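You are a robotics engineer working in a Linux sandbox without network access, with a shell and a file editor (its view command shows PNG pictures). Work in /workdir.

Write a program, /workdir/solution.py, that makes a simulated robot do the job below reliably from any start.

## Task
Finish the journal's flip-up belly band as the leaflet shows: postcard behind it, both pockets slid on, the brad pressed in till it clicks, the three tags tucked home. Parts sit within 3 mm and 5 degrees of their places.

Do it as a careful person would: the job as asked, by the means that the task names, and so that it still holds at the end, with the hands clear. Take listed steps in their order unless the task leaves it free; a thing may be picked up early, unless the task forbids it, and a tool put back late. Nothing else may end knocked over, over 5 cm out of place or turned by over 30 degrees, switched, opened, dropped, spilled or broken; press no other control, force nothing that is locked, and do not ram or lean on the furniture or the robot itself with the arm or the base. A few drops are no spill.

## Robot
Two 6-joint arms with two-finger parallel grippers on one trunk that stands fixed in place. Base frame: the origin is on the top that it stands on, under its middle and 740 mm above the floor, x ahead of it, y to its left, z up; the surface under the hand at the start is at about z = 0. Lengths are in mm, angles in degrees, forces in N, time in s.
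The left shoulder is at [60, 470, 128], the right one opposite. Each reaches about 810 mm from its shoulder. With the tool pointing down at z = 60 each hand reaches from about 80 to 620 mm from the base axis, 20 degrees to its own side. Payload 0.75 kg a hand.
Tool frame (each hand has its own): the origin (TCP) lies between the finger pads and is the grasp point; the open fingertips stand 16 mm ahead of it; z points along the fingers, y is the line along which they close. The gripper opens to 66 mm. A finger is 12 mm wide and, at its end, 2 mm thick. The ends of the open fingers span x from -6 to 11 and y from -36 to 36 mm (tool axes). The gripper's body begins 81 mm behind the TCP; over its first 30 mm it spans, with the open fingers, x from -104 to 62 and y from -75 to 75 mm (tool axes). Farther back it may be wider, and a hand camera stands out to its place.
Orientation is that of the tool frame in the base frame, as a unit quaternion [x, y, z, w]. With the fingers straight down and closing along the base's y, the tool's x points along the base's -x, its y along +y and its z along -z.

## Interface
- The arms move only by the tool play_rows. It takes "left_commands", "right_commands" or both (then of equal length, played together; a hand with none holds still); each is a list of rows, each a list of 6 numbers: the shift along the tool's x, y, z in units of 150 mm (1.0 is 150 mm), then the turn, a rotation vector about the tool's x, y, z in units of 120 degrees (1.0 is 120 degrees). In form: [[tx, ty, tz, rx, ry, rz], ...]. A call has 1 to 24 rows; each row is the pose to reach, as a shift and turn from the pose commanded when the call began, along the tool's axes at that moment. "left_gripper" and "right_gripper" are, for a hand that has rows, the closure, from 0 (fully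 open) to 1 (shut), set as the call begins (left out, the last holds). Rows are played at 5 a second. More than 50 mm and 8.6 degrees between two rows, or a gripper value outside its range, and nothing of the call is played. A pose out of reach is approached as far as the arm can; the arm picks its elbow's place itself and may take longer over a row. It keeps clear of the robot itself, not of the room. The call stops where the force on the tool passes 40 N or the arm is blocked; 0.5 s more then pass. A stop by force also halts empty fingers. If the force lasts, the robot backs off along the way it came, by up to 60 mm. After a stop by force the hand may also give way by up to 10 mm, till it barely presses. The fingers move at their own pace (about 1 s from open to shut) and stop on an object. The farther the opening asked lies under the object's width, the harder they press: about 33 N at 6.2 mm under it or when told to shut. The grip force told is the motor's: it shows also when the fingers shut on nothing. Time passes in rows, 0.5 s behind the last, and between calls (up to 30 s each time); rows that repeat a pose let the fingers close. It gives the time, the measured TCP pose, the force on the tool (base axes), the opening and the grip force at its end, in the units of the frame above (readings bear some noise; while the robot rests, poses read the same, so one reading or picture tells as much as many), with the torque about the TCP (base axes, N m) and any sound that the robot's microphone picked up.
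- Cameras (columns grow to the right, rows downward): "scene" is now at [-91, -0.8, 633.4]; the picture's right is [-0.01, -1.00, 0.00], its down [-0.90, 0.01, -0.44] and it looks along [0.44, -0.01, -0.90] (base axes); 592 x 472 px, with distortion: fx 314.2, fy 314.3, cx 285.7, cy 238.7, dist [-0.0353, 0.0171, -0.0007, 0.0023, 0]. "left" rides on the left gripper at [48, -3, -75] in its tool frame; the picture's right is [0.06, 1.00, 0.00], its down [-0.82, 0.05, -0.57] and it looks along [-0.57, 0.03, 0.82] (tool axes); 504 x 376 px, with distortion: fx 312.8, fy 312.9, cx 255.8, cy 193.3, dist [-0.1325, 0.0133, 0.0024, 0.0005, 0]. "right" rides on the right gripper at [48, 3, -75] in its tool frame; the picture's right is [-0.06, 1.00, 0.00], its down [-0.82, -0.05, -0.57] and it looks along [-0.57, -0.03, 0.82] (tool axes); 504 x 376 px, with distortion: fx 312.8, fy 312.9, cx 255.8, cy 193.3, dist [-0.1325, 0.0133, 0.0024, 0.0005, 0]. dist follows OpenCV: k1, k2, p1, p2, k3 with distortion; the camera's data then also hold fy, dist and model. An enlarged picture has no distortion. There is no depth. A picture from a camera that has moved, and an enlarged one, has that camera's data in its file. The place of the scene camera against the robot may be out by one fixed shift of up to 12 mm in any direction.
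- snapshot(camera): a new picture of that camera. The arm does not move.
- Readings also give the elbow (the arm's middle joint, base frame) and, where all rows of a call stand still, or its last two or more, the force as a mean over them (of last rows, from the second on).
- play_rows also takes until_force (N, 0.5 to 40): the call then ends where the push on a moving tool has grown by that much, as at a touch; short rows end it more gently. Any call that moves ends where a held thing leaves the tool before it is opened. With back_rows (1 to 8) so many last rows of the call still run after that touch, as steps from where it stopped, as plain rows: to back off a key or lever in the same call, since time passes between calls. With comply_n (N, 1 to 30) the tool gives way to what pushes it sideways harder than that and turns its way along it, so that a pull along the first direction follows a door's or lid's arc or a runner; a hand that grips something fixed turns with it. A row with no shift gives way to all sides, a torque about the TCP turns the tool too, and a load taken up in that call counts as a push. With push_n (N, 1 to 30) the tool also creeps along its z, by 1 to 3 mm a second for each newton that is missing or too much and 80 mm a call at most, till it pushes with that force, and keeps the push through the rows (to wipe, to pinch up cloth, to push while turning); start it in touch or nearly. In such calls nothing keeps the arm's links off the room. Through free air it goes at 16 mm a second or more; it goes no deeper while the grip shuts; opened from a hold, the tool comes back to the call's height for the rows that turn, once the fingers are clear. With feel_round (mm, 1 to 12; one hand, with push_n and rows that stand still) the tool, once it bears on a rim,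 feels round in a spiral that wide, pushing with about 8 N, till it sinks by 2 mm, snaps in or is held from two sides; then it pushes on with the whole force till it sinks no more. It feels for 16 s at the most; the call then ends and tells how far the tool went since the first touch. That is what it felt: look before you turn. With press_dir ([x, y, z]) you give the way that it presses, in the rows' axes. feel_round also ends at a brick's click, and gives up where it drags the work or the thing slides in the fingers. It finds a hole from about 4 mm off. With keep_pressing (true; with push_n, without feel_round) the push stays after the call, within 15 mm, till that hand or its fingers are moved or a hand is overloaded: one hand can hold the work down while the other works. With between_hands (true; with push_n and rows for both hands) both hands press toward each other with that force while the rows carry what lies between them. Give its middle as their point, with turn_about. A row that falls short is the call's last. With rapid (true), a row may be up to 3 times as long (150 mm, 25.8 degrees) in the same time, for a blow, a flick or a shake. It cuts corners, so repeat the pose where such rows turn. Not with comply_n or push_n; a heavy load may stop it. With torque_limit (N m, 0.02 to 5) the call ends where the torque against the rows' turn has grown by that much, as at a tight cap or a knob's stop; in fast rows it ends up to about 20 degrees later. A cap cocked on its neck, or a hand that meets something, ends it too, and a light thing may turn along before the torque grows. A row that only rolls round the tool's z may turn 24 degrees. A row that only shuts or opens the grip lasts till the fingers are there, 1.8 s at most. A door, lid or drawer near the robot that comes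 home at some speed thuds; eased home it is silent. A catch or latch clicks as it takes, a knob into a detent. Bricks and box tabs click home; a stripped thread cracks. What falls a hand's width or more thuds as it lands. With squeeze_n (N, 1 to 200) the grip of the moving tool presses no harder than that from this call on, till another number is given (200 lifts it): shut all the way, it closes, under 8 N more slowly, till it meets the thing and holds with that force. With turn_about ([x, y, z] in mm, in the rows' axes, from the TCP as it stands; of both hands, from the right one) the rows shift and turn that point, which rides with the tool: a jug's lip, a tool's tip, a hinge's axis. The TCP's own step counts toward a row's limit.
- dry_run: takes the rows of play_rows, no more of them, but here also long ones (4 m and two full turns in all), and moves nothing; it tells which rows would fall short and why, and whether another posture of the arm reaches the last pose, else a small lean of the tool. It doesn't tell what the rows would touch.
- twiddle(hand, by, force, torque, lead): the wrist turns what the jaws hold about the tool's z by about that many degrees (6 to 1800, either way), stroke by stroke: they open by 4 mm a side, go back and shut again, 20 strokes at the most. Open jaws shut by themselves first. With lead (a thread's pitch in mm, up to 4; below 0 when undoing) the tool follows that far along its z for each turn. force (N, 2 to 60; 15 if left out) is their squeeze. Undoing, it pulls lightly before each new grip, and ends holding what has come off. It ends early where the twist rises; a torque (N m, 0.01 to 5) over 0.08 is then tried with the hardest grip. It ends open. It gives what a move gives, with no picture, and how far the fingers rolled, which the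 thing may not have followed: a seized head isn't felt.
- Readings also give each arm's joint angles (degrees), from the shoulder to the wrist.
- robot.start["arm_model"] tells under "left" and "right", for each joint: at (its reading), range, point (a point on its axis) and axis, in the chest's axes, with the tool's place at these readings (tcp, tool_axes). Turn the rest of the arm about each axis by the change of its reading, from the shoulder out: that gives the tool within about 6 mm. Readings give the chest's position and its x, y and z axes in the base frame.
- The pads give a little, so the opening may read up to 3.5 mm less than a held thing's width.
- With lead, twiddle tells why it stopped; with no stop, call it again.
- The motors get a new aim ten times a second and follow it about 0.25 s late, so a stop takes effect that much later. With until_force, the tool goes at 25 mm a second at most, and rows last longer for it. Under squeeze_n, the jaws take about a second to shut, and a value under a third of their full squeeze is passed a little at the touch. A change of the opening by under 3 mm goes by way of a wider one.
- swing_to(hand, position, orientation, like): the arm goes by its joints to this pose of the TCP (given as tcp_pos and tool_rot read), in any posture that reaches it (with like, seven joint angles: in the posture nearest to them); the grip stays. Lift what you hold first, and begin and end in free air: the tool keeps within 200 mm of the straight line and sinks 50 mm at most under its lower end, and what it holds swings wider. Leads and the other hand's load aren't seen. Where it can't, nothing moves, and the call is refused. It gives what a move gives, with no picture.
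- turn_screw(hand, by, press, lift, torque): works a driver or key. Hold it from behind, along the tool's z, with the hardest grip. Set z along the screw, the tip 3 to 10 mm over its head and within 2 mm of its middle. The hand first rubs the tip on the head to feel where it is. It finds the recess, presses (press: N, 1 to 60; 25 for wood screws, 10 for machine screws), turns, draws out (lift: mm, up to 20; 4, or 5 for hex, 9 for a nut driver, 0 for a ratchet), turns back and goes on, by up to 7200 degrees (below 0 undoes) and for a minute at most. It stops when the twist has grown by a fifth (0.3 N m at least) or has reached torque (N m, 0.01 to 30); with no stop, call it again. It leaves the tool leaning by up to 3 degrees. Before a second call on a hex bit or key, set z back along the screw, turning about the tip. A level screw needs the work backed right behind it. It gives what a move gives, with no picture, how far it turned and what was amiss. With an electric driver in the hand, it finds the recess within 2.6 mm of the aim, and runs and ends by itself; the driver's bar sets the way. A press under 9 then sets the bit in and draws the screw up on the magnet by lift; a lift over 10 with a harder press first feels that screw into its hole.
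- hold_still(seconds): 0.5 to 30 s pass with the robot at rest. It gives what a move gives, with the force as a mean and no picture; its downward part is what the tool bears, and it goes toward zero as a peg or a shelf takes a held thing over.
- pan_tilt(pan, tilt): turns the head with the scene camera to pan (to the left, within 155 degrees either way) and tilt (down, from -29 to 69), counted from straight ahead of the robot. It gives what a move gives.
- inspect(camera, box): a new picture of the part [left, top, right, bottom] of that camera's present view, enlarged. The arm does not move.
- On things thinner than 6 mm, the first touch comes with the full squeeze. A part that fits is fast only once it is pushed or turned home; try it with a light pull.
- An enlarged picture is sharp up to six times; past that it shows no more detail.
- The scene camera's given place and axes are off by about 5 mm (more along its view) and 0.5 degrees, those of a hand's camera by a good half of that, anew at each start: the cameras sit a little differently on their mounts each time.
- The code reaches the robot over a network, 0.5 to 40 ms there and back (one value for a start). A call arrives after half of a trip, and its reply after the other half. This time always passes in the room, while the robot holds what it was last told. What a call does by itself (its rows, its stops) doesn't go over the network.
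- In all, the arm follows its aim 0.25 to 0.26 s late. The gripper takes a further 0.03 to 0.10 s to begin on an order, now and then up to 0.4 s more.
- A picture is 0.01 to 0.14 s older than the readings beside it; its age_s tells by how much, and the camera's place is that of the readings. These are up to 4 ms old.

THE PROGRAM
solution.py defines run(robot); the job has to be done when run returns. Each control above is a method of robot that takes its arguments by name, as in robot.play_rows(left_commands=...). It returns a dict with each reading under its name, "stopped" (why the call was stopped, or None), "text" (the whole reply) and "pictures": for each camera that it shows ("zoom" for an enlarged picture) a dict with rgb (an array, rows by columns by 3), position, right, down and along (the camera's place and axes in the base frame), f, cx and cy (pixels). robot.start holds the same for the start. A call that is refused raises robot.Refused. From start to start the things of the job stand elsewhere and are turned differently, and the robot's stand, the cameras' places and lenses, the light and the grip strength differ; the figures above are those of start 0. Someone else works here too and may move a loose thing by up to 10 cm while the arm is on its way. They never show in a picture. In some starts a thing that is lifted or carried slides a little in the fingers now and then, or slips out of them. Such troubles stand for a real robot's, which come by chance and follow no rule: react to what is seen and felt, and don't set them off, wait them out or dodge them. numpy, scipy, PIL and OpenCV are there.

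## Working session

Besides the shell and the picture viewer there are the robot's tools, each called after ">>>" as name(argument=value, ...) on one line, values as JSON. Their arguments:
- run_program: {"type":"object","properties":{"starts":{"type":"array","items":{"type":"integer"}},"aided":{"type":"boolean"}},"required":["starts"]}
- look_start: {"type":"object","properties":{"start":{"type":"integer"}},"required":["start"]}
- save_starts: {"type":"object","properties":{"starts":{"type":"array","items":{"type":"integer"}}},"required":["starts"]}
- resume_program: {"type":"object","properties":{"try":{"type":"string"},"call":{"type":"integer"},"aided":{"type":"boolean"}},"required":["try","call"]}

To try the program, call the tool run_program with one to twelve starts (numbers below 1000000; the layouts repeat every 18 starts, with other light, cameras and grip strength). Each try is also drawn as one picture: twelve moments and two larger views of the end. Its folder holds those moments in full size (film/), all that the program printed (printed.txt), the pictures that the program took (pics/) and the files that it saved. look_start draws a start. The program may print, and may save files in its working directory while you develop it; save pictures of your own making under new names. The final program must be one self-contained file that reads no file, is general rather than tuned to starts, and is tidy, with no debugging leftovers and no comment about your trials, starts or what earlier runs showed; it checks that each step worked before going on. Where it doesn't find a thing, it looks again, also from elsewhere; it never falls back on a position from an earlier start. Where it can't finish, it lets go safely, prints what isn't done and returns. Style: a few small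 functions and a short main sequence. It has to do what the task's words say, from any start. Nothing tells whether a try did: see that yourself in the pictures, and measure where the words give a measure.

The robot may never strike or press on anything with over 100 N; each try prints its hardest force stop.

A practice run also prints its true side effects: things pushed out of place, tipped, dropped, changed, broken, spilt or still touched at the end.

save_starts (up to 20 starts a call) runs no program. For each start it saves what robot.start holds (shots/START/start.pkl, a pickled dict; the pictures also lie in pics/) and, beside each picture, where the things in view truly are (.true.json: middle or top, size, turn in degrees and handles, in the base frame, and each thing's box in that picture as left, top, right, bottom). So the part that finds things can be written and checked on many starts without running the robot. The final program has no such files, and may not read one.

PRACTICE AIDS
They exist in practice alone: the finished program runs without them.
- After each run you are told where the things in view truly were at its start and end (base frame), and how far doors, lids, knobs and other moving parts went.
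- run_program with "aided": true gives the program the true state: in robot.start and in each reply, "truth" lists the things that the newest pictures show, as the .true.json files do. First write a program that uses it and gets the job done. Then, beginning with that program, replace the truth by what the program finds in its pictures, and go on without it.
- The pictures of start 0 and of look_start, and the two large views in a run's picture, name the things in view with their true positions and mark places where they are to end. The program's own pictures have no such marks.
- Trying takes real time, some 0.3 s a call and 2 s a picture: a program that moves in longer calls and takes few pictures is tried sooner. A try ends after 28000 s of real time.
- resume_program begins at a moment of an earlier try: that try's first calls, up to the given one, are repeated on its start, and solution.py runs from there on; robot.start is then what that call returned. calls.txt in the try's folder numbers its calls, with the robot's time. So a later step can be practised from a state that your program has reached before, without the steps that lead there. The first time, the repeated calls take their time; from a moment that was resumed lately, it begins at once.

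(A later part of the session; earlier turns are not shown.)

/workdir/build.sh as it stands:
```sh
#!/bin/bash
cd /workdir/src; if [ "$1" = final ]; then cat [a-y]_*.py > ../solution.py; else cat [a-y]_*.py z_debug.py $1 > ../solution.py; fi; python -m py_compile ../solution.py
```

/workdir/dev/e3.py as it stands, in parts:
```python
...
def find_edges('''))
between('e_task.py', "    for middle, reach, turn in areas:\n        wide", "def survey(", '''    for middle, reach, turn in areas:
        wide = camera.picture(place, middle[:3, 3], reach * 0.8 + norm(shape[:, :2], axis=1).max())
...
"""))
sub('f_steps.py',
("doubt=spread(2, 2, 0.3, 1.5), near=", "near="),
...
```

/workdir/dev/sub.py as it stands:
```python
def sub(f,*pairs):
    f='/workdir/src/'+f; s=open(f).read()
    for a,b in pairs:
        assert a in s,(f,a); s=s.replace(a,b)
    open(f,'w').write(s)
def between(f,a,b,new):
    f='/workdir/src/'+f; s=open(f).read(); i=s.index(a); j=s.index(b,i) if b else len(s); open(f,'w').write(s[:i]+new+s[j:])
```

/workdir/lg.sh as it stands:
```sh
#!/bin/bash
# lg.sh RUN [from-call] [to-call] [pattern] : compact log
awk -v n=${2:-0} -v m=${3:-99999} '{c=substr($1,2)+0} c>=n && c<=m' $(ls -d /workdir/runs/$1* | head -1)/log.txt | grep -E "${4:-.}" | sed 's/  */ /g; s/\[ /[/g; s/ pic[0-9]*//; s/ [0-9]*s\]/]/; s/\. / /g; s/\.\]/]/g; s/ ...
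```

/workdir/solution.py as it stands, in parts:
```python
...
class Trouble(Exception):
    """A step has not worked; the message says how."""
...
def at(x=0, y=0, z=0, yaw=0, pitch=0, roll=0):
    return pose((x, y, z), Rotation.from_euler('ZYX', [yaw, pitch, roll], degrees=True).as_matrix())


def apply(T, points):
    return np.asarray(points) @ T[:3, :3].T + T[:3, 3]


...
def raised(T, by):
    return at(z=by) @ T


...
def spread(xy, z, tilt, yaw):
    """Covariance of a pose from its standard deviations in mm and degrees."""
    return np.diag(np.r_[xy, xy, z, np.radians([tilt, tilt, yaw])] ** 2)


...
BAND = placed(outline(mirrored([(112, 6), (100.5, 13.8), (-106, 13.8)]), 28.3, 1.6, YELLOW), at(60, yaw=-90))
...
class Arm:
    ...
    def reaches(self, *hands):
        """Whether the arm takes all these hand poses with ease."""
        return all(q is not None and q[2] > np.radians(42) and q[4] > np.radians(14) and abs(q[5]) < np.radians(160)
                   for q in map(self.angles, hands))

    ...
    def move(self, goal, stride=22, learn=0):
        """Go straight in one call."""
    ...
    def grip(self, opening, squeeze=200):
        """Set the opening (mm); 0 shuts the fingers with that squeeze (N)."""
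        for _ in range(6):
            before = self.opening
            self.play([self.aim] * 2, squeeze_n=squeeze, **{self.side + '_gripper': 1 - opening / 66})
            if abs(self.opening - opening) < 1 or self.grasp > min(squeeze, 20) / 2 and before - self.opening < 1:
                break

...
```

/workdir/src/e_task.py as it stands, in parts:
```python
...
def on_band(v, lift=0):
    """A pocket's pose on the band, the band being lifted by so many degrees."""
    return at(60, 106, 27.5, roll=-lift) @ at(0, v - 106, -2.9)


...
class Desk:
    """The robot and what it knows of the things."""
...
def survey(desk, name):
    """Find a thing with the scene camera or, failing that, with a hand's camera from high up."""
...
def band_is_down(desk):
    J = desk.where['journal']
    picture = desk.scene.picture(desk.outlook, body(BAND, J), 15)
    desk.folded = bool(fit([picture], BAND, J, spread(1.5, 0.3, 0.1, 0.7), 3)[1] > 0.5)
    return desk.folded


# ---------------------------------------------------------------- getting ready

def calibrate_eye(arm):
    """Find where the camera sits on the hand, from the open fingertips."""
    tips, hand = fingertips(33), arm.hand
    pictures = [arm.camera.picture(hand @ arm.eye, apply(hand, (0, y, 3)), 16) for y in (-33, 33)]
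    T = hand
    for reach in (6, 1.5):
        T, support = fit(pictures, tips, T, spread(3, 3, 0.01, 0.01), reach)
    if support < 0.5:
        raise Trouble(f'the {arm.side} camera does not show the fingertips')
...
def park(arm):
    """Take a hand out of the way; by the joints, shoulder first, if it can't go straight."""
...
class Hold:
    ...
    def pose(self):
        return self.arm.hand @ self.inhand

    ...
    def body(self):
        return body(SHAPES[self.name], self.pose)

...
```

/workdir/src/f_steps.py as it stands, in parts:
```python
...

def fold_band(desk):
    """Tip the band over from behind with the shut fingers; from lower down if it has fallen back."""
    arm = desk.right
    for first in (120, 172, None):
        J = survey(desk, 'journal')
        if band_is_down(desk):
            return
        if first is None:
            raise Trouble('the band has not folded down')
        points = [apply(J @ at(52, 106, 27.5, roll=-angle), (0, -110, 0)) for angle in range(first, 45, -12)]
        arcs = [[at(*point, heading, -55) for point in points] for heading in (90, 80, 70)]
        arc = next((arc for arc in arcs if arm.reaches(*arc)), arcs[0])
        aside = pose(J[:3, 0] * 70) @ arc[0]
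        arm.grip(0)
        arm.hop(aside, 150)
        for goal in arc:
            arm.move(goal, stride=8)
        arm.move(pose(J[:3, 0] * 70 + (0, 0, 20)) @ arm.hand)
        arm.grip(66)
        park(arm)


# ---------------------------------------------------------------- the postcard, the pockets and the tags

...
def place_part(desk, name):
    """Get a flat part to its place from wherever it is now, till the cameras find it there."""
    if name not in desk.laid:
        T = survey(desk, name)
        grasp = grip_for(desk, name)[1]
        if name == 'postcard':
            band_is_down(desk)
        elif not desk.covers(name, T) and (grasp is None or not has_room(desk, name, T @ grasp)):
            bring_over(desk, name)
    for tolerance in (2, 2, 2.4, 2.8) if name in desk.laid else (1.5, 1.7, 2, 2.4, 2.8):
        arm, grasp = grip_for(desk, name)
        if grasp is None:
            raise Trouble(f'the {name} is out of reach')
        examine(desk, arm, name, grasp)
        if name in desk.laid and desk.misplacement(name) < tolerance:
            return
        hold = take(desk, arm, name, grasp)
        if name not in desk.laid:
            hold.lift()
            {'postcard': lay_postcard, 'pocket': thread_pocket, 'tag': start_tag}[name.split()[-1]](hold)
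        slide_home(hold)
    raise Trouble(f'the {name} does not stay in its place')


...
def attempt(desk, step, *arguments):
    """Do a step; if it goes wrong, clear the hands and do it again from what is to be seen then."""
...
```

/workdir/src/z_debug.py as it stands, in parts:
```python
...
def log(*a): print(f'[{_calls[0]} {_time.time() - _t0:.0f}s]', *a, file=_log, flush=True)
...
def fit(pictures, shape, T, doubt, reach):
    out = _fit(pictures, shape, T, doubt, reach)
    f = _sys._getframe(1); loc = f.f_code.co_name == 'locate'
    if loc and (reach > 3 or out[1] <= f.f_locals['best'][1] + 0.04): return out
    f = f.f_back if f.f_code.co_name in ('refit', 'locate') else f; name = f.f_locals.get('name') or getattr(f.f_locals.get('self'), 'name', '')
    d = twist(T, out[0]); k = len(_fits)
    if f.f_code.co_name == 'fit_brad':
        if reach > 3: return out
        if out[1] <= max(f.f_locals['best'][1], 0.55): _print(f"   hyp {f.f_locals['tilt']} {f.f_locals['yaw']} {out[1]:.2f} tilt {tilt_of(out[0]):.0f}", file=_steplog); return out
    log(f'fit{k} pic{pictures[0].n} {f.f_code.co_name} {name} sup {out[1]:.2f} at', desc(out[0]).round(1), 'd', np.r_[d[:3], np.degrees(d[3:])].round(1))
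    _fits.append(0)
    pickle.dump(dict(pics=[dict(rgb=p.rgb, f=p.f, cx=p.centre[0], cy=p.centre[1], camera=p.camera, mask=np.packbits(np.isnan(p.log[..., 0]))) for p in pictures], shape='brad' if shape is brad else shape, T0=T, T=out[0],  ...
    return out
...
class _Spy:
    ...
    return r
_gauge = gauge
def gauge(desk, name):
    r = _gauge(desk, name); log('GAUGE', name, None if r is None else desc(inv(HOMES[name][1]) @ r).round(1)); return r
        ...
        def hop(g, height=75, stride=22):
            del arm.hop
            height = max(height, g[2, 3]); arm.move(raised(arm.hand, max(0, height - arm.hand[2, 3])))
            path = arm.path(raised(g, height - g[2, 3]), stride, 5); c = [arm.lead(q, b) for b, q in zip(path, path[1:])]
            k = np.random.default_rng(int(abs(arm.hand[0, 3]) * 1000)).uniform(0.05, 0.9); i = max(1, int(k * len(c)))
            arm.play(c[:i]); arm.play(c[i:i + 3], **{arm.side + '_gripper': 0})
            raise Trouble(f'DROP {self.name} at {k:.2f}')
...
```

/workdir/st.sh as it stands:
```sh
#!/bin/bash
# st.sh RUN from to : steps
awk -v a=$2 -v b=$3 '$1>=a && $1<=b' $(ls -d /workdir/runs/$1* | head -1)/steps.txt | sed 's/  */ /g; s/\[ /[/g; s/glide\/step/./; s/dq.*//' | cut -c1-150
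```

```bash
cd /workdir; ./lg.sh 055_start176 0 9999 'PRINT|WHERE|CHECK|true open|leaflet' | head -40; ./lg.sh 055_start176 50 110; ./st.sh 055_start176 50 110
```

```text
[0] TRUTH0 {'open journal': ([219.0, 95.0, 14.0], -102.0), 'fern postcard': ([182.0, -162.0, 20.0], -90.0), 'rose pocket': ([344.0
[22] CHECKPOINT get_ready
[36] CHECKPOINT left
[51] CHECKPOINT right
[62] true open journal [259.0, 83.0, 14.0] -102.0 0 [0.0, 28.0]
[91] true open journal [273.0, 127.0, 14.0] -94.0 0 [0.0, 28.0]
[93] PRINT the journal is not where it was
[93] WHERE Trouble finish/place_part/lay_postcard/_si/sight/observe
[117] true open journal [273.0, 85.0, 14.0] -94.0 0 [0.0, 28.0]
[143] true open journal [282.0, 128.0, 14.0] -87.0 0 [0.0, 28.0]
[143] true belly band leaflet [504.0, 238.0, 133.0] -91.0 0 [0.0, 265.0]
[145] PRINT the journal is not where it was
[145] WHERE Trouble finish/place_part/lay_postcard/_si/sight/observe
[169] true open journal [286.0, 82.0, 14.0] -87.0 0 [0.0, 28.0]
[169] true belly band leaflet [505.0, 238.0, 133.0] -91.0 0 [0.0, 265.0]
[222] CHECKPOINT postcard
[243] CHECKPOINT band
[298] true open journal [287.0, 83.0, 14.0] -87.0 0 [0.0, 28.0]
[327] CHECKPOINT rose
[368] true open journal [287.0, 84.0, 14.0] -87.0 0 [0.0, 28.0]
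[377] true belly band leaflet [506.0, 238.0, 133.0] -91.0 0 [0.0, 265.0]
[380] true open journal [287.0, 85.0, 14.0] -87.0 0 [0.0, 28.0]
[406] CHECKPOINT blue
[417] CHECKPOINT postcard2
[429] CHECKPOINT rose2
[488] CHECKPOINT brad
[573] CHECKPOINT kraft
[649] CHECKPOINT striped
[745] CHECKPOINT dotted
[756] CHECKPOINT postcard22
[766] CHECKPOINT kraft2
[776] CHECKPOINT striped2
[778] CHECKPOINT brad2
[778] PRINT The belly band is finished.
[778] PRINT END fern -0.6,0.9,0,0; rose 0.7,0.9,0,1; blue 0.0,0.8,0,0; brass 0.2,0.7,0,0; kraft 1.7,0.1,0,1; striped -0.9,1.1,0,0;
[51] fit25 refit_thick sup 0.89 at [219.1 100.8 0 -102 -0 -0 ] d [-0 -0 0 0 0 -0]
[51] CHECKPOINT right
[53] fit26 refit_thick sup 0.90 at [219.1 100.8 0 -102 0 -0 ] d [-0 0 0 0 0 0]
[56] fit27 observe journal sup 0.90 at [219.1 100 0.6 -102 -0.1 0 ] d [-0 -0.8 0.6 -0.1 -0 -0 ]
[62] true open journal [259.0, 83.0, 14.0] -102.0 0 [0.0, 28.0]
[62] true belly band [311.0, 10.0, 125.0] 68.9
[63] fit28 refit_thick sup 0.89 at [259.8 88.7 0 -102.2 0 -0 ] d [-0.1 -3.2 0 0 0 -0.2]
[65] fit29 look_for postcard sup 0.88 at [183.3 -155.7 13.6 -90 0.1 -0.2] d [0.2 -0.1 -0.6 -0.1 -0 -0 ]
[66] fit30 band_is_down sup 0.04 at [261.5 88.7 0.1 -101.5 0 -0 ] d [1.7 0 0.1 -0 -0 0.7]
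[69] fit31 observe postcard sup 0.87 at [182.7 -155.4 12.3 -89.9 0.7 0.2] d [-0.6 0.3 -1.3 0.6 -0.5 0.1]
[71] fit32 observe postcard sup 0.91 at [182.4 -155.3 12.9 -89.9 0.2 0.4] d [-0.3 0.1 0.7 -0.5 -0.2 -0.1]
[88] true fern postcard [182.0, -163.0, 42.0] -90.0 0 [36.0, 47.0]
[88] fit33 check postcard sup 0.96 at [182.3 -156.2 35.1 -90.4 -0 0.2] d [-0.1 0 0.7 -0.3 0.2 -0.4]
[91] true open journal [273.0, 127.0, 14.0] -94.0 0 [0.0, 28.0]
[91] true fern postcard [252.0, 21.0, 49.0] -103.0 0 [44.0, 55.0]
[91] true belly band [335.0, 62.0, 125.0] 68.9
[91] fit34 check postcard sup 0.81 at [253.1 28 42.6 -102.5 -0.6 -0.7] d [0.4 0.3 0.2 -0.4 0.5 0.2]
[92] fit35 observe journal sup 0.08 at [259.3 88.8 -0.1 -102.9 0 -0 ] d [-0.5 0.1 -0.1 0 -0 -0.7]
[92] fit36 observe journal sup 0.16 at [263.1 88.5 -4.5 -100.8 0 -0 ] d [3.3 -0.3 -4.5 -0 0 1.4]
[92] fit37 observe journal sup 0.15 at [263.2 88.4 -4.4 -100.8 0 -0 ] d [0.1 -0.1 0.1 0 0 0 ]
[92] fit38 observe journal sup 0.17 at [263.9 79.7 -2.4 -102.7 0 -0 ] d [4.2 -9 -2.5 0 -0 -0.5]
[92] fit39 observe journal sup 0.19 at [263.5 79.7 -2.1 -102.7 0 -0 ] d [-0.4 -0.1 0.3 0 0 -0 ]
[93] fit40 observe journal sup 0.28 at [266.5 70.4 -2.2 -96.1 0 -0 ] d [6.7 -2 -2.2 0 0 2.1]
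[93] fit41 observe journal sup 0.28 at [266.6 70.4 -2.2 -96.1 0.1 -0.1] d [6.8 -2 -2.2 0.1 0 2.1]
[93] fit42 observe journal sup 0.27 at [266.6 70.4 -2.2 -96.1 0.1 -0.1] d [0.1 -0 -0 0 0 0 ]
[93] fit43 observe journal sup 0.25 at [262.7 74.4 -7 -96.2 0 -0.2] d [2.9 2 -7 0 0.2 1.9]
[93] fit44 observe journal sup 0.28 at [262.8 74.3 -6.9 -96.2 0 -0.3] d [0.1 -0.1 0 0 0 0.1]
[93] PRINT the journal is not where it was
[93] WHERE Trouble finish/place_part/lay_postcard/_si/sight/observe
[94] fit45 check postcard sup 0.82 at [253.1 28.1 42.7 -102.5 -0.7 -0.6] d [0 0.1 0 -0.1 -0 0 ]
[98] true fern postcard [183.0, -163.0, 28.0] -90.0 1 [22.0, 35.0]
[98] true belly band [338.0, 62.0, 127.0] 71.0
[98] fit46 check postcard sup 0.98 at [182.9 -156 21.6 -90 0.7 1.3] d [-0.3 -0.5 -0.3 0.5 -0.9 -0.2]
[107] true fern postcard [182.0, -161.0, 20.0] -90.0 0 [15.0, 26.0]
[108] fit47 refit_thick sup 0.89 at [273.4 132.6 -0.1 -93.8 -0 -0 ] d [-2.7 -5.1 -0.1 -0 0 0.4]
54 l hop/move at [84.7 131. 99.4 -12. -0.3 0.5] w 66.1 g 0 F [-0.6 3.5 -0.6]
55 l hop/move at [84.6 130.4 59.6 -12. -0.3 0.2] w 66.1 g 0 F [-0.7 -0.5 1.4]
57 l make_room/move at [84.7 131. 14.2 -12.3 -0.1 0.1] w 66.1 g 0 F [0.1 -0.5 1.6]
58 l make_room/move at [141.1 115.3 16.4 -12.1 0.1 -0.3] w 66.1 g 0 F [-6.3 3.2 4. ]
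59 l make_room/move at [132.6 118.7 15.6 -12.2 0.1 -0.1] w 66.1 g 0 F [1. -3.7 -1.5]
60 l park/move at [132.8 119.1 74.4 -12.1 0. -0.3] w 66.1 g 0 F [0.1 -1. -2.7]
61 l park/move at [189. 400.9 247.7 -29.9 -0.1 -0.5] w 66.1 g 0 F [0.9 -1.3 -2. ]
67 r hop/move at [182.8 -128.6 73.6 89.9 -14.8 0.1] w 66.1 g 0 F [-1.3 -3.4 -0.1]
68 r hop/move at [184.1 -126.6 67.6 90. -15.1 0.2] w 66.1 g 0 F [0.1 0.5 2.3]
70 r take/move at [184.3 -118.3 35.5 90.3 -15.4 -0.5] w 66.1 g 0 F [1. 0.2 2.1]
72 r take/grip at [183.8 -118.3 34.7 90.2 -15.6 -0.4] w 28.0 g 0 F [0. 0.9 2.3]
73 r . at [183.9 -118.2 29.9 90.2 -15.1 -0.5] w 28.0 g 0 F [-1. -3. 0.7] err [0.9 -1.1 -1.5] 
74 r . at [182.4 -116.3 27.3 90.3 -15. -0.5] w 28.0 g 0 F [-0.5 -4.6 1.2] err [0.1 -0.4 -0.9] 
75 r . at [183.6 -115. 25.5 90.2 -15.2 -0.7] w 28.0 g 0 F [0.1 0. 1.2] err [1.3 0.2 1.1] 
76 r . at [183.1 -113.4 22.5 90.3 -15.3 -0.8] w 28.0 g 0 F [1.1 0.6 1.9] err [0.7 0.6 1.1] 
77 r . at [182.9 -114.8 20.8 90.2 -15.1 -0.3] w 28.0 g 0 F [-1. -1. 2.1] err [0.6 -0.7 -0.7] 
78 r . at [183. -114.6 20.9 90.2 -15. -0.6] w 28.0 g 0 F [0.8 1. -1.3] err [0.7 -0.5 -0.6] 
79 r . at [182.5 -114. 21.1 90.1 -15.1 -0.4] w 28.0 g 0 F [0.3 0.5 -1.4] err [0.2 0.1 -0.3] 
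80 r . at [182.3 -112.5 19.2 90.1 -15.4 -0.3] w 28.0 g 0 F [0.3 1.8 3. ] err [-0.1 0.8 0.7] 
81 r . at [182.9 -113.6 18.8 90.2 -15.1 -0.5] w 28.0 g 0 F [0.7 0. 1.8] err [0.5 -0.3 0.2] 
82 r take/grip at [183. -113.3 18.8 90.1 -15.2 -0.5] w 14.1 g 14 F [-0.2 0.8 0.4]
83 r take/grip at [183. -113.3 18.7 90.1 -15.2 -0.5] w 14.1 g 14 F [0.6 0.4 1.4]
84 r . at [183.2 -113.8 21.6 90.1 -15.1 -0.6] w 14.1 g 14 F [0.8 1. -2.2] err [0.2 -0.5 -1.1] 
85 r . at [183. -113.7 25.4 90.1 -15.3 -0.6] w 14.1 g 14 F [0. 0.2 -3.3] err [-0. -0.4 -1.3] 
86 r . at [182.6 -113.6 29.5 90.1 -15.2 -0.5] w 14.1 g 15 F [-0.2 -0.7 -2.7] err [-0.4 -0.3 -1.2] 
87 r lift/move at [182.3 -114.5 40.4 90.1 -15.3 -0.5] w 14.1 g 14 F [-0.1 0. -3.3]
89 r hop/move at [182.4 -115. 45.5 90. -15.3 -0.5] w 14.1 g 15 F [-0.4 -0.2 -3.6]
90 r hop/move at [261.8 68.3 47.7 77.6 -15.2 0.1] w 14.1 g 14 F [-2.2 -9.6 -0.2]
95 r clear_hands/move at [261.2 67.9 59.8 77.7 -14.8 0.2] w 14.1 g 14 F [-0.4 -0.7 -3.2]
96 r hop/move at [181.9 -113.1 44.8 90.6 -16. -1. ] w 14.1 g 14 F [2.2 4.4 0.3]
97 r hop/move at [182.8 -114.4 27.5 90.6 -16.2 -0.9] w 14.1 g 15 F [0. 0.3 2. ]
99 r . at [182. -115.3 23.4 90.3 -15.6 -0.5] w 14.1 g 14 F [-1.7 -3.3 0.3] err [-0.5 -1.3 -1.6] 
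100 r . at [182.8 -113.5 21.9 90.4 -15.5 -0.2] w 14.1 g 15 F [-2.7 -3.2 0. ] err [0.5 0.2 -0.5] 
101 r . at [182.5 -112.9 19.8 90.3 -15.8 -0. ] w 14.1 g 15 F [0. 0.8 1.4] err [0.2 0.8 0.9] 
102 r release/grip at [182.4 -113.2 19. 90.5 -15.7 -0. ] w 28.0 g 0 F [-0.6 -0.2 0.9]
103 r release/move at [182.3 -113.7 43.5 90.5 -15.6 0.1] w 28.0 g 0 F [0.7 -0.8 -4.1]
104 r release/grip at [182.6 -113.1 45.1 90.6 -15.9 -0.1] w 65.8 g 0 F [1.3 1.3 -3.1]
105 r park/move at [182.3 -113.9 74.2 90.5 -15.9 -0.1] w 65.8 g 0 F [0.1 0.5 -3. ]
106 r park/move at [189.7 -427.6 247.6 30.9 -0.3 1. ] w 65.8 g 0 F [0.3 1.3 -2.9]
109 l hop/move at [281.5 270.7 99. -93.7 -0. -0.3] w 66.1 g 0 F [-3.1 2.3 0. ]
110 l hop/move at [281.4 269.4 59.2 -94. -0.4 -0.2] w 66.1 g 0 F [0.4 0.1 2.7]
```

```bash
cd /workdir; cat src/b_vis.py; cat src/x1.py src/x4.py; grep -h "belly band turns" -r runs/05[0-5]*/printed.txt | head -3; for d in runs/05[2-5]*; do echo $d $(grep "true belly band \[" $d/log.txt | awk '{a=$NF+0; if (a>5) printf "%s:%s ", $1,$NF}'); done | awk 'NF>1'
```

```text
# ---------------------------------------------------------------- seeing

class Camera:
    """One of the robot's cameras."""

    def __init__(self, robot, name):
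        self.robot, self.name, self.lens = robot, name, robot.start['pictures'][name]

    def picture(self, place, points, margin):
        """An enlarged picture of these points and a margin (mm) round them, the camera being at place."""
        d = apply(inv(place), np.atleast_2d(points))
        d[:, 2] = np.maximum(d[:, 2], 30)
        rays = np.clip(d[:, :2] / d[:, 2:], -1, 1)
        pixels = self.lens['f'] * rays * (1 + self.lens['dist'][0] * (rays ** 2).sum(1, keepdims=True))
        size = np.array(self.lens['rgb'].shape[1::-1])
        pad = self.lens['f'] * margin / np.median(d[:, 2])
        low, high = (np.clip(p + [self.lens['cx'], self.lens['cy']], 0, size)
                     for p in (pixels.min(0) - pad, pixels.max(0) + pad))
        half = size / 2 * np.clip(((high - low) / size).max(), 1 / 6, 1)
        middle = np.clip((low + high) / 2, half, size - half)
        reply = self.robot.inspect(camera=self.name, box=np.r_[middle - half, middle + half].tolist())
        return Picture(reply['pictures']['zoom'], place)


def camera_place(data):
    return pose(data['position'], Rotation.from_matrix(np.c_[data['right'], data['down'], data['along']]).as_matrix())


class Picture:
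    """An undistorted picture, kept as log colours so that light and colour cast cancel at edges."""

    def __init__(self, data, camera):
        self.log = np.log(cv2.GaussianBlur(data['rgb'].astype(np.float32), (0, 0), 0.6) + 12)
        self.f, self.centre, self.camera = data['f'], np.array([data['cx'], data['cy']]), camera

    def pixels(self, points):
        d = apply(inv(self.camera), points)
        return self.centre + self.f * d[..., :2] / np.maximum(d[..., 2:], 1)

    def sample(self, pixels):
        flat = pixels.reshape(len(pixels), -1, 2).astype(np.float32)
        colours = cv2.remap(self.log, flat, None, cv2.INTER_LINEAR, borderValue=(np.nan,) * 3)
        return colours.reshape(*pixels.shape[:-1], 3)

    def plan(self, T, cell, n):
        """The xy plane of a pose as seen square on, in n by n cells of so many mm."""
        x, y = np.meshgrid(*[(np.arange(3 * n) - 3 * n // 2) * cell / 3] * 2)
        fine = self.sample(self.pixels(apply(T, np.dstack([x, y, 0 * x]))))
        return cv2.resize(fine, (n, n), interpolation=cv2.INTER_AREA)

    def without(self, *bodies):
        """The same picture with the convex hulls of these sets of points blanked."""
        other = copy.copy(self)
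        other.log = self.log.copy()
        for points in bodies:
            hull = cv2.convexHull(np.int32(np.clip(self.pixels(points), -9999, 9999)))
            cv2.fillConvexPoly(other.log, hull, (np.nan,) * 3)
            cv2.polylines(other.log, [hull], True, (np.nan,) * 3, 4)
        return other


def silhouette(shape, T, eye):
    """The ends of a shape's edge pieces as seen from eye: the lower edge where a side face shows."""
    a, b, up = apply(T, shape[:, :3]), apply(T, shape[:, 3:6]), T[:3, 2]
    facing = (np.cross(b - a, up) * (eye - a)).sum(1) > 0
    drop = np.outer((facing == (up @ (eye - T[:3, 3]) > 0)) * shape[:, 6], up)
    return a - drop, b - drop


def search(picture, shape, T, reach, turn):
    """Slide and turn a shape in its plane, by up to reach (mm) and turn (degrees); best pose and score."""
    size = norm(shape[:, :2], axis=1).max()
    cell, top, eye = max(size / 20, reach / 200), T[2, 3] + np.median(shape[:, 2]), picture.camera[:3, 3]
    shifts, margin = int(reach / cell) + 1, int((size + 20) / cell)
    plan, slopes = picture.plan(at(*T[:2, 3], top), cell, 2 * (shifts + margin) + 1), {}
    for key in set(map(tuple, shape[:, 7:])):
        gy, gx = np.nan_to_num(np.gradient(cv2.GaussianBlur(plan @ np.float32(key), (3, 3), 0.5)))
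        slopes[key] = np.array([gx, gy]) / (np.hypot(gx, gy) + 0.04)
    best, pieces = (-1, T), shape[::len(shape) // 70 + 1]
    for yaw in np.arange(-turn, turn + 1, 4):
        U = moved(T, np.r_[0, 0, 0, 0, 0, np.radians(yaw)])
        a, b = (eye + (p - eye) * (top - eye[2]) / (p[:, 2:] - eye[2]) for p in silhouette(pieces, U, eye))
        cells = np.clip(np.round(((a + b) / 2 - T[:3, 3]) / cell), -margin, margin).astype(int) + margin
        along = np.float32((b - a) / norm(b - a, axis=1, keepdims=True))
        score = 0
        for (i, j, _), (dx, dy, _), key in zip(cells, along, pieces[:, 7:]):
            gx, gy = slopes[tuple(key)][:, j:j + 2 * shifts + 1, i:i + 2 * shifts + 1]
            score = score + dx * gy - dy * gx
        j, i = np.unravel_index(score.argmax(), score.shape)
        if score[j, i] / len(pieces) > best[0]:
            best = score[j, i] / len(pieces), at((i - shifts) * cell, (j - shifts) * cell) @ U
    return best[::-1]


def spot(picture, key, T, reach):
    """Slide a pose in its plane, by up to reach (mm), onto the small patch that stands out most in a colour key."""
    cells = int(reach / 1.5) + 5
    strength = picture.plan(T, 1.5, 2 * cells + 1) @ np.float32(key)
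    glint, small, large = (cv2.getStructuringElement(cv2.MORPH_ELLIPSE, (n, n)) for n in (5, 7, 15))
    patches = cv2.morphologyEx(np.nan_to_num(strength, nan=-9), cv2.MORPH_CLOSE, glint)
    patches = cv2.blur(cv2.erode(patches, small), (3, 3))
    patches -= cv2.morphologyEx(np.nan_to_num(strength, nan=9), cv2.MORPH_OPEN, large)
    j, i = np.unravel_index(patches.argmax(), patches.shape)
    return T @ at((i - cells) * 1.5, (j - cells) * 1.5)


def meeting(pictures, points):
    """Where the lines of sight to a point in each picture meet, and the nearest point to that on each line."""
    rays = np.array(points) - [picture.camera[:3, 3] for picture in pictures]
    across = np.array([np.eye(3) - 0.98 * np.outer(ray, ray) / (ray @ ray) for ray in rays])
    middle = np.linalg.solve(across.sum(0), np.einsum('nij,nj->i', across, points))
    return middle, [middle + A @ (point - middle) for A, point in zip(across, points)]


def on_sight_line(picture, T, expected):
    """Slide a pose along its line of sight till it is nearest to the expected one, heights counting double."""
    ray, weights = T[:3, 3] - picture.camera[:3, 3], np.array([1, 1, 4])
    return pose(ray * (weights * ray @ (expected - T)[:3, 3]) / (weights * ray @ ray)) @ T


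def find_edges(picture, shape, T, reach):
    """For each edge piece in view: its middle, the plane through the camera in which the picture
    shows its edge (normal and offset), how clear that edge is, and the size of a pixel there."""
    eye, axes = picture.camera[:3, 3], picture.camera[:3, :3]
    shape = shape(apply(inv(T), eye)) if callable(shape) else shape
    a, b = silhouette(shape, T, eye)
    pa, pb = picture.pixels(a), picture.pixels(b)
    shown = np.isfinite(picture.sample(np.stack([pa, pb], axis=1))).all((1, 2))
    if not shown.any():
        return np.zeros((0, 9))
    middle, pa, pb, key = (a + b)[shown] / 2, pa[shown], pb[shown], shape[shown, 7:]
    out = (pb - pa)[:, ::-1] * [-1, 1] / norm(pb - pa, axis=1, keepdims=True)
    out *= np.sign(T[:3, 2] @ (eye - T[:3, 3]))
    pixel = (middle - eye) @ axes[:, 2] / picture.f
    radius = np.clip(reach / pixel, 1.5, 60)
    k = np.arange(-radius.max() - 2, radius.max() + 2, 0.5)
    strip = pa[:, None] + np.linspace(0, 1, 7)[:, None] * (pb - pa)[:, None]
    profile = np.median(picture.sample(strip[:, :, None] + k[:, None] * out[:, None, None]), axis=1)
    step, k = np.nan_to_num(profile[:, :-4] - profile[:, 4:]), k[2:-2]
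    strength = np.maximum((step * key[:, None]).sum(2), 0)
    near = np.maximum(1 - 0.6 * (k / radius[:, None]) ** 2, 0) * (abs(k) <= radius[:, None])
    peaks = (strength[:, 1:-1] >= np.maximum(strength[:, :-2], strength[:, 2:])) * (strength * near)[:, 1:-1]
    i = peaks.argmax(1) + 1
    left, peak, right = (strength[np.arange(len(i)), i + d] for d in (-1, 0, 1))
    offset = k[i] + 0.25 * np.clip((right - left) / (2 * peak - left - right + 1e-6), -1, 1)
    found = (pa + pb) / 2 + offset[:, None] * out - picture.centre
    normal = np.c_[out, -(found * out).sum(1) / picture.f] @ axes.T
    return np.c_[middle, normal, normal @ eye, np.clip(peaks.max(1) / 0.06, 0, 1) ** 2, pixel]


def fit(pictures, shape, T, doubt, reach):
    """Fit a shape's pose to the edges in pictures, from pose T with covariance doubt.
    Returns the pose and its support: the share of the edges in view that bear it out."""
    start, firmness = T, inv(doubt)
    for r in np.geomspace(reach, min(reach, 0.5), 5):
        edges = np.vstack([find_edges(p, shape, T, r) for p in pictures])
        if len(edges) < 6:
            return start, 0
        points, normal, offset, clear, pixel = apply(inv(T), edges[:, :3]), edges[:, 3:6], *edges[:, 6:].T
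        noise = np.hypot(0.08, 0.4 * pixel)
        for slack in np.geomspace(0.7, 0.25, 5) * r:
            arms = points @ T[:3, :3].T
            miss = offset - ((arms + T[:3, 3]) * normal).sum(1)
            J = np.c_[normal, np.cross(arms, normal)]
            width = np.hypot(slack, 2 * noise)
            weight = clear / (1 + (miss / width) ** 2) ** 2 / (0.5 * width) ** 2
            information = firmness + J.T @ (weight[:, None] * J)
            T = moved(T, np.linalg.solve(information, J.T @ (weight * miss) + firmness @ twist(T, start)))
    return T, np.mean(clear * (abs(miss) < width))


def refit(picture, shape, T, doubt, reach, enough=0.7):
    """Fit a shape's pose, and again with more freedom while its support is poor."""
    best = T, 0
    for loose in (1, 2.5, 5):
        found, support = fit([picture], shape, T, doubt * loose ** 2, reach * loose ** 0.8)
        if loose > 1:
            found, support = fit([picture], shape, found, doubt * loose, 2)
        if support > best[1] + 0.1:
            best = found, support
        if best[1] > enough:
            break
    return best


def refit_thick(picture, shape, T, doubt):
    """Fit a thick thing from several starts, as its lower edges may be taken for its upper ones."""
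    best = T, 0
    for x, y in (0, 0), (5, 0), (0, 5), (-5, 0), (0, -5):
        best = max(best, refit(picture, shape, at(x, y) @ T, doubt, 9), key=lambda found: found[1])
        if best[1] > 0.84:
            break
    return best


# How a flat part may lie, on its stand, the page, another part or the table: height, tilt and way of the tilt.
LIES = [(z, 0, 0) for z in (15, 22, 30, 0)] + [(z, tilt, way) for z, tilt, step in (
    (9, 10, 90), (19, 10, 90), (29, 10, 90), (14, 28, 45), (28, 28, 90)) for way in range(0, 360, step)]


def locate(picture, shape, T):
    """Fit a flat part that shows about where T does, however it lies."""
    eye, best = picture.camera[:3, 3], (T, 0)
    for z, tilt, way in LIES:
        middle = eye + (T[:3, 3] - eye) * (z - eye[2]) / (T[2, 3] - eye[2])
        guess, _ = search(picture, shape, at(*middle, yaw_of(T) + way, tilt) @ at(yaw=-way), 16, 16)
        guess, _ = fit([picture], shape, guess, spread(4, 0.5 + tilt / 8, 0.3 + tilt / 4, 3), 4)
        found, support = fit([picture], shape, guess, spread(2, 1, 1 + tilt / 8, 2), 2)
        if support > best[1] + 0.04:
            best = found, support
        if best[1] > 0.78:
            break
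    return best
def go_on(desk):
    for arm in (desk.left, desk.right):
        arm.read(desk.robot.start); arm.aim = arm.q; arm.unsure = True
    rest(desk, 'brad')
def feel_for_hole(hold, place):
    arm = hold.arm
    arm.glide(hold.hand_for(hold.sight() @ place @ at(z=15)), within=1)
    hole = hold.sight() @ place
    arm.glide(hold.hand_for(raised(hole, 12)))
    for height in range(9, 0, -2):
        arm.lean(hold.hand_for(raised(hole, height)), stride=20)
    return True
def go_on(desk):
    rest(desk, 'brad')
    arm = desk.right
    arm.hop(at(300, -20, 60, 60, -20))
    path = arm.path
    def bad(*a, **k):
        arm.path = path; raise Trouble('test')
    arm.path = bad
    park(arm); print(desc(arm.hand))
runs/052_start131 [68:98.5
runs/052_start132 [73:97.9
runs/052_start133 [68:98.1 [123:98.2
runs/052_start134 [95:97.1
runs/052_start135 [50:97.2 [72:98.9
runs/052_start136 [68:99.4
runs/052_start137 [66:97.6
runs/052_start142 [73:100.3
runs/052_start143 [113:97.1
runs/053_start124 [60:100.8 [98:100.9
runs/053_start128 [72:98.7
runs/053_start131 [67:99.1 [105:99.2
runs/053_start133 [69:98.8
runs/053_start135 [69:98.2
runs/053_start139 [61:97.3
runs/053_start140 [70:99.4
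runs/054_start124 [60:99.2 [75:109.4
runs/054_start128 [68:99.8
runs/054_start131 [66:98.0
runs/054_start139 [66:97.1
runs/054_start149 [69:98.8
runs/054_start151 [68:98.5
runs/054_start152 [35:97.6
runs/054_start154 [69:98.7
runs/054_start161 [94:97.1
runs/055_start124 [68:99.4
runs/055_start135 [71:98.3
runs/055_start152 [61:98.3 [134:98.4
runs/055_start166 [64:98.4
runs/055_start170 [62:98.7
runs/055_start171 [70:98.2
runs/055_start176 [62:68.9 [91:68.9 [98:71.0 [117:67.0 [143:72.8 [144:72.9 [150:74.9 [169:69.8 [194:80.4 [200:80.6 [214:81.6 [219:82.2
```

```bash
cd /workdir/dev; cat > ed1.py <<'E'
from sub import *
sub('e_task.py',('''    return desk.folded


''','''    return desk.folded


def band_angle(desk):
    """How far the band stands open (degrees), by its free end; 0 if that doesn't show above the page."""
    end, angles = BAND[BAND[:, 1] < -85], np.arange(64, 130, 1.5)
    poses = [desk.where['journal'] @ on_band(0, angle) @ inv(on_band(0)) for angle in angles]
    picture = desk.scene.picture(desk.outlook, np.vstack([body(end, T) for T in poses]), 10)
    supports = [fit([picture], end, T, spread(3, 3, 0.1, 0.7), 4)[1] for T in poses]
    return angles[np.argmax(supports)] if max(supports) > 0.7 else 0


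'''))
between('f_steps.py','def fold_band(desk):','# ---------------------------------------------------------------- the postcard, the pockets','''def swing_band(desk, first, last):
    """Sweep the shut fingers round the band's hinge, from one angle to another."""
    arm, J = desk.right, desk.where['journal']
    points = [apply(J @ on_band(0, angle), (-8, -4, 3)) for angle in np.linspace(first, last, 7)]
    arcs = [[at(*point, heading, -55) for point in points] for heading in (90, 80, 70)]
    arc, aside = next((arc for arc in arcs if arm.reaches(*arc)), arcs[0]), pose(J[:3, 0] * 70)
    arm.grip(0)
    arm.hop(aside @ arc[0], 150)
    for goal in arc:
        arm.move(goal, stride=8)
    arm.move(raised(aside @ arm.hand, 20))
    arm.grip(66)
    park(arm)


def fold_band(desk):
    """Tip the band over from behind; from lower down if it has fallen back."""
    for first in (120, 172):
        if band_is_down(desk):
            return
        swing_band(desk, max(first, band_angle(desk) + 20), 48)
        survey(desk, 'journal')
    if not band_is_down(desk):
        raise Trouble('the band has not folded down')


''')
sub('f_steps.py',('''        if name == 'postcard':
            band_is_down(desk)
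''','''        if name == 'postcard':
            if not band_is_down(desk) and band_angle(desk) < 85:  # it leans into the hand's way
                swing_band(desk, 40, 88)
'''))
sub('z_debug.py',("    if f.f_code.co_name == 'fit_brad':","    if f.f_code.co_name in ('band_angle', '<listcomp>') and shape is not brad: _sups.append(out[1]); return out\n    if f.f_code.co_name == 'fit_brad':"),
("_gauge = gauge\n","""_sups = []; _ba = band_angle
def band_angle(desk):
    _sups.clear(); a = _ba(desk); log('ANGLE', a, 'true', _truth.get('belly band', [0] * 4)[3], ''.join(str(min(9, int(10 * s))) for s in _sups)); return a
_gauge = gauge
"""))
E
python ed1.py; cat > ../src/x5.py <<'E'
def _run(robot):
    desk = Desk(robot)
    attempt(desk, get_ready); attempt(desk, calibrate, desk.right)
    band_angle(desk)
    for a, b in (120, 88), (120, 76), (40, 88), (60, 100), (60, 112):
        swing_band(desk, a, b); survey(desk, 'journal'); log('SWUNG', a, b); band_angle(desk)
    fold_band(desk); band_angle(desk)
E
cd ..; ./build.sh x5.py; grep -n "listcomp" solution.py; python -V
```

```text
1449:    if f.f_code.co_name in ('band_angle', '<listcomp>') and shape is not brad: _sups.append(out[1]); return out
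Python 3.13.15
```

>>> run_program(starts=[162,165,170,172,174,177], aided=true)

```text
start 162: the program ran to its end; ended at 202 s after 137 calls; force stops 0; side effects: none; picture: runs/056_start162/film.png
truly, at the start (base frame, mm): open journal middle [281.0, 88.0, 14.0], turned -102.0 degrees; fern postcard middle [219.0, -160.0, 20.0], turned -95.0 degrees; rose pocket middle [383.0, -143.0, 20.0], turned -95.0 degrees; blue pocket middle [303.0, -136.0, 20.0], turned -95.0 degrees; kraft button tag middle [388.0, -249.0, 20.0], turned -95.0 degrees; striped button tag middle [330.0, -244.0, 20.0], turned -95.0 degrees; dotted button tag middle [273.0, -239.0, 20.0], turned -95.0 degrees; brass brad middle [200.0, -258.0, 20.0], turned -95.0 degrees; belly band middle [382.0, 5.0, 132.0], turned to 97.0 degrees (shut 0.0, open 150.0); ephemera board middle [298.0, -196.0, 10.0], turned -95.0 degrees; belly band leaflet middle [571.0, 194.0, 133.0], turned -93.0 degrees
truly, at the end (base frame, mm): open journal middle [281.0, 88.0, 14.0], turned -102.0 degrees; fern postcard middle [219.0, -160.0, 20.0], turned -95.0 degrees; rose pocket middle [383.0, -143.0, 20.0], turned -95.0 degrees; blue pocket middle [303.0, -136.0, 20.0], turned -95.0 degrees; kraft button tag middle [388.0, -249.0, 20.0], turned -95.0 degrees; striped button tag middle [330.0, -244.0, 20.0], turned -95.0 degrees; dotted button tag middle [273.0, -239.0, 20.0], turned -95.0 degrees; brass brad middle [200.0, -258.0, 20.0], turned -95.0 degrees; pink toddler t-shirt middle [338.0, 556.0, 23.0]; ephemera board middle [298.0, -196.0, 10.0], turned -95.0 degrees
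truly, parts that move: belly band turns from 0 (shut) to 150 (open) degrees: 97 at the start, -0 to 119.1 on the way, -0 at the end
END fern -; rose -; blue -; brass -; kraft -; striped -; dotted - calls 136

start 165: the program ran to its end; ended at 205 s after 137 calls; force stops 0; side effects: none; picture: runs/056_start165/film.png
truly, at the start (base frame, mm): open journal middle [274.0, 80.0, 14.0], turned -85.0 degrees; fern postcard middle [219.0, -150.0, 20.0], turned -90.0 degrees; rose pocket middle [381.0, -120.0, 20.0], turned -90.0 degrees; blue pocket middle [301.0, -120.0, 20.0], turned -90.0 degrees; kraft button tag middle [395.0, -225.0, 20.0], turned -90.0 degrees; striped button tag middle [337.0, -225.0, 20.0], turned -90.0 degrees; dotted button tag middle [279.0, -225.0, 20.0], turned -90.0 degrees; brass brad middle [232.0, -266.0, 19.0], turned -118.0 degrees; belly band middle [395.0, 30.0, 132.0], turned to 97.0 degrees (shut 0.0, open 150.0); ephemera board middle [301.0, -180.0, 10.0], turned -90.0 degrees; belly band leaflet middle [554.0, 190.0, 133.0], turned -90.0 degrees
truly, at the end (base frame, mm): open journal middle [274.0, 80.0, 14.0], turned -85.0 degrees; fern postcard middle [219.0, -150.0, 20.0], turned -90.0 degrees; rose pocket middle [381.0, -120.0, 20.0], turned -90.0 degrees; blue pocket middle [301.0, -120.0, 20.0], turned -90.0 degrees; kraft button tag middle [395.0, -225.0, 20.0], turned -90.0 degrees; striped button tag middle [337.0, -225.0, 20.0], turned -90.0 degrees; dotted button tag middle [279.0, -225.0, 20.0], turned -90.0 degrees; brass brad middle [232.0, -266.0, 19.0], turned -118.0 degrees; pink toddler t-shirt middle [338.0, 556.0, 23.0]; ephemera board middle [301.0, -180.0, 10.0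], turned -90.0 degrees; folded toddler t-shirt middle [69.0, 760.0, 36.0], turned -89.0 degrees
truly, parts that move: belly band turns from 0 (shut) to 150 (open) degrees: 97 at the start, -0 to 116.2 on the way, -0 at the end
END fern -; rose -; blue -; brass -; kraft -; striped -; dotted - calls 136

start 170: the program ran to its end; ended at 219 s after 145 calls; force stops 0; side effects: none; picture: runs/056_start170/film.png
truly, at the start (base frame, mm): open journal middle [247.0, 94.0, 14.0], turned -61.0 degrees; fern postcard middle [181.0, -182.0, 20.0], turned -88.0 degrees; rose pocket middle [341.0, -146.0, 20.0], turned -88.0 degrees; blue pocket middle [262.0, -149.0, 20.0], turned -88.0 degrees; kraft button tag middle [359.0, -250.0, 20.0], turned -88.0 degrees; striped button tag middle [301.0, -253.0, 20.0], turned -88.0 degrees; dotted button tag middle [243.0, -255.0, 20.0], turned -88.0 degrees; brass brad middle [173.0, -282.0, 20.0], turned -88.0 degrees; belly band middle [378.0, 98.0, 132.0], turned to 97.0 degrees (shut 0.0, open 150.0); ephemera board middle [264.0, -209.0, 10.0], turned -88.0 degrees; belly band leaflet middle [525.0, 260.0, 133.0], turned -90.0 degrees
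truly, at the end (base frame, mm): open journal middle [246.0, 100.0, 14.0], turned -59.0 degrees; fern postcard middle [181.0, -182.0, 20.0], turned -88.0 degrees; rose pocket middle [341.0, -146.0, 20.0], turned -88.0 degrees; blue pocket middle [262.0, -149.0, 20.0], turned -88.0 degrees; kraft button tag middle [359.0, -250.0, 20.0], turned -88.0 degrees; striped button tag middle [301.0, -253.0, 20.0], turned -88.0 degrees; dotted button tag middle [243.0, -255.0, 20.0], turned -88.0 degrees; brass brad middle [173.0, -282.0, 20.0], turned -88.0 degrees; pink toddler t-shirt middle [288.0, 556.0, 23.0]; ephemera board middle [264.0, -209.0, 10.0], turned -88.0 degrees; belly band leaflet middle [525.0, 261.0, 133.0], turned -90.0 degrees; belly band middle [276.0, 48.0, 28.0], turned to -0.0 degrees (shut 0.0, open 150.0)
truly, parts that move: belly band turns from 0 (shut) to 150 (open) degrees: 97 at the start, -0 to 116.8 on the way, -0 at the end
END fern -; rose -; blue -; brass -; kraft -; striped -; dotted - calls 144

start 172: the program ran to its end; ended at 198 s after 137 calls; force stops 0; side effects: none; picture: runs/056_start172/film.png
truly, at the start (base frame, mm): open journal middle [217.0, 77.0, 14.0], turned -98.0 degrees; fern postcard middle [168.0, -175.0, 20.0], turned -90.0 degrees; rose pocket middle [330.0, -145.0, 20.0], turned -90.0 degrees; blue pocket middle [250.0, -145.0, 20.0], turned -90.0 degrees; kraft button tag middle [344.0, -250.0, 20.0], turned -90.0 degrees; striped button tag middle [286.0, -250.0, 20.0], turned -90.0 degrees; dotted button tag middle [228.0, -250.0, 20.0], turned -90.0 degrees; brass brad middle [182.0, -258.0, 19.0], turned 65.0 degrees; belly band middle [324.0, 2.0, 132.0], turned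 to 97.0 degrees (shut 0.0, open 150.0); belly band leaflet middle [500.0, 240.0, 133.0], turned -82.0 degrees; ephemera board middle [250.0, -205.0, 10.0], turned -90.0 degrees
truly, at the end (base frame, mm): open journal middle [217.0, 77.0, 14.0], turned -98.0 degrees; fern postcard middle [168.0, -175.0, 20.0], turned -90.0 degrees; rose pocket middle [330.0, -145.0, 20.0], turned -90.0 degrees; blue pocket middle [250.0, -145.0, 20.0], turned -90.0 degrees; kraft button tag middle [344.0, -250.0, 20.0], turned -90.0 degrees; striped button tag middle [286.0, -250.0, 20.0], turned -90.0 degrees; dotted button tag middle [228.0, -250.0, 20.0], turned -90.0 degrees; brass brad middle [182.0, -258.0, 19.0], turned 65.0 degrees; pink toddler t-shirt middle [288.0, 556.0, 23.0]; ephemera board middle [250.0, -205.0, 10.0], turned -90.0 degrees; belly band leaflet middle [500.0, 240.0, 133.0], turned -82.0 degrees
truly, parts that move: belly band turns from 0 (shut) to 150 (open) degrees: 97 at the start, -0 to 118.7 on the way, -0 at the end
END fern -; rose -; blue -; brass -; kraft -; striped -; dotted - calls 136

start 174: the program ran to its end; ended at 200 s after 137 calls; force stops 0; side effects: none; picture: runs/056_start174/film.png
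truly, at the start (base frame, mm): open journal middle [284.0, 76.0, 14.0], turned -93.0 degrees; fern postcard middle [231.0, -145.0, 20.0], turned -94.0 degrees; rose pocket middle [395.0, -127.0, 20.0], turned -94.0 degrees; blue pocket middle [315.0, -122.0, 20.0], turned -94.0 degrees; kraft button tag middle [401.0, -233.0, 20.0], turned -94.0 degrees; striped button tag middle [344.0, -229.0, 20.0], turned -94.0 degrees; dotted button tag middle [286.0, -225.0, 20.0], turned -94.0 degrees; brass brad middle [213.0, -244.0, 20.0], turned -94.0 degrees; belly band middle [397.0, 10.0, 132.0], turned to 97.0 degrees (shut 0.0, open 150.0); ephemera board middle [311.0, -181.0, 10.0], turned -94.0 degrees; belly band leaflet middle [537.0, 211.0, 133.0], turned -85.0 degrees
truly, at the end (base frame, mm): open journal middle [284.0, 76.0, 14.0], turned -93.0 degrees; fern postcard middle [231.0, -145.0, 20.0], turned -94.0 degrees; rose pocket middle [395.0, -127.0, 20.0], turned -94.0 degrees; blue pocket middle [315.0, -122.0, 20.0], turned -94.0 degrees; kraft button tag middle [401.0, -233.0, 20.0], turned -94.0 degrees; striped button tag middle [344.0, -229.0, 20.0], turned -94.0 degrees; dotted button tag middle [286.0, -225.0, 20.0], turned -94.0 degrees; brass brad middle [213.0, -244.0, 20.0], turned -94.0 degrees; pink toddler t-shirt middle [338.0, 555.0, 23.0]; ephemera board middle [311.0, -181.0, 10.0], turned -94.0 degrees; belly band leaflet middle [537.0, 211.0, 133.0], turned -85.0 degrees; folded toddler t-shirt middle [70.0, 760.0, 36.0], turned -89.0 degrees
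truly, parts that move: belly band turns from 0 (shut) to 150 (open) degrees: 97 at the start, -0 to 117.6 on the way, -0 at the end
END fern -; rose -; blue -; brass -; kraft -; striped -; dotted - calls 136

start 177: the program ran to its end; ended at 212 s after 141 calls; force stops 0; side effects: none; picture: runs/056_start177/film.png
truly, at the start (base frame, mm): open journal middle [277.0, 91.0, 14.0], turned -78.0 degrees; fern postcard middle [240.0, -165.0, 20.0], turned -94.0 degrees; rose pocket middle [404.0, -147.0, 20.0], turned -94.0 degrees; blue pocket middle [324.0, -141.0, 20.0], turned -94.0 degrees; kraft button tag middle [410.0, -252.0, 20.0], turned -94.0 degrees; striped button tag middle [353.0, -248.0, 20.0], turned -94.0 degrees; dotted button tag middle [295.0, -244.0, 20.0], turned -94.0 degrees; brass brad middle [222.0, -264.0, 20.0], turned -94.0 degrees; belly band middle [403.0, 57.0, 132.0], turned to 97.0 degrees (shut 0.0, open 150.0); belly band leaflet middle [559.0, 196.0, 133.0], turned -96.0 degrees; ephemera board middle [320.0, -201.0, 10.0], turned -94.0 degrees
truly, at the end (base frame, mm): open journal middle [277.0, 91.0, 14.0], turned -78.0 degrees; fern postcard middle [240.0, -165.0, 20.0], turned -94.0 degrees; rose pocket middle [404.0, -147.0, 20.0], turned -94.0 degrees; blue pocket middle [324.0, -141.0, 20.0], turned -94.0 degrees; kraft button tag middle [410.0, -252.0, 20.0], turned -94.0 degrees; striped button tag middle [353.0, -248.0, 20.0], turned -94.0 degrees; dotted button tag middle [295.0, -244.0, 20.0], turned -94.0 degrees; brass brad middle [222.0, -264.0, 20.0], turned -94.0 degrees; pink toddler t-shirt middle [338.0, 556.0, 23.0]; ephemera board middle [320.0, -201.0, 10.0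], turned -94.0 degrees; belly band leaflet middle [559.0, 224.0, 133.0], turned -97.0 degrees; folded toddler t-shirt middle [69.0, 760.0, 36.0], turned -89.0 degrees; belly band middle [288.0, 32.0, 28.0], turned to -0.0 degrees (shut 0.0, open 150.0)
truly, parts that move: belly band turns from 0 (shut) to 150 (open) degrees: 97 at the start, -0 to 117.6 on the way, -0 at the end
END fern -; rose -; blue -; brass -; kraft -; striped -; dotted - calls 140
```

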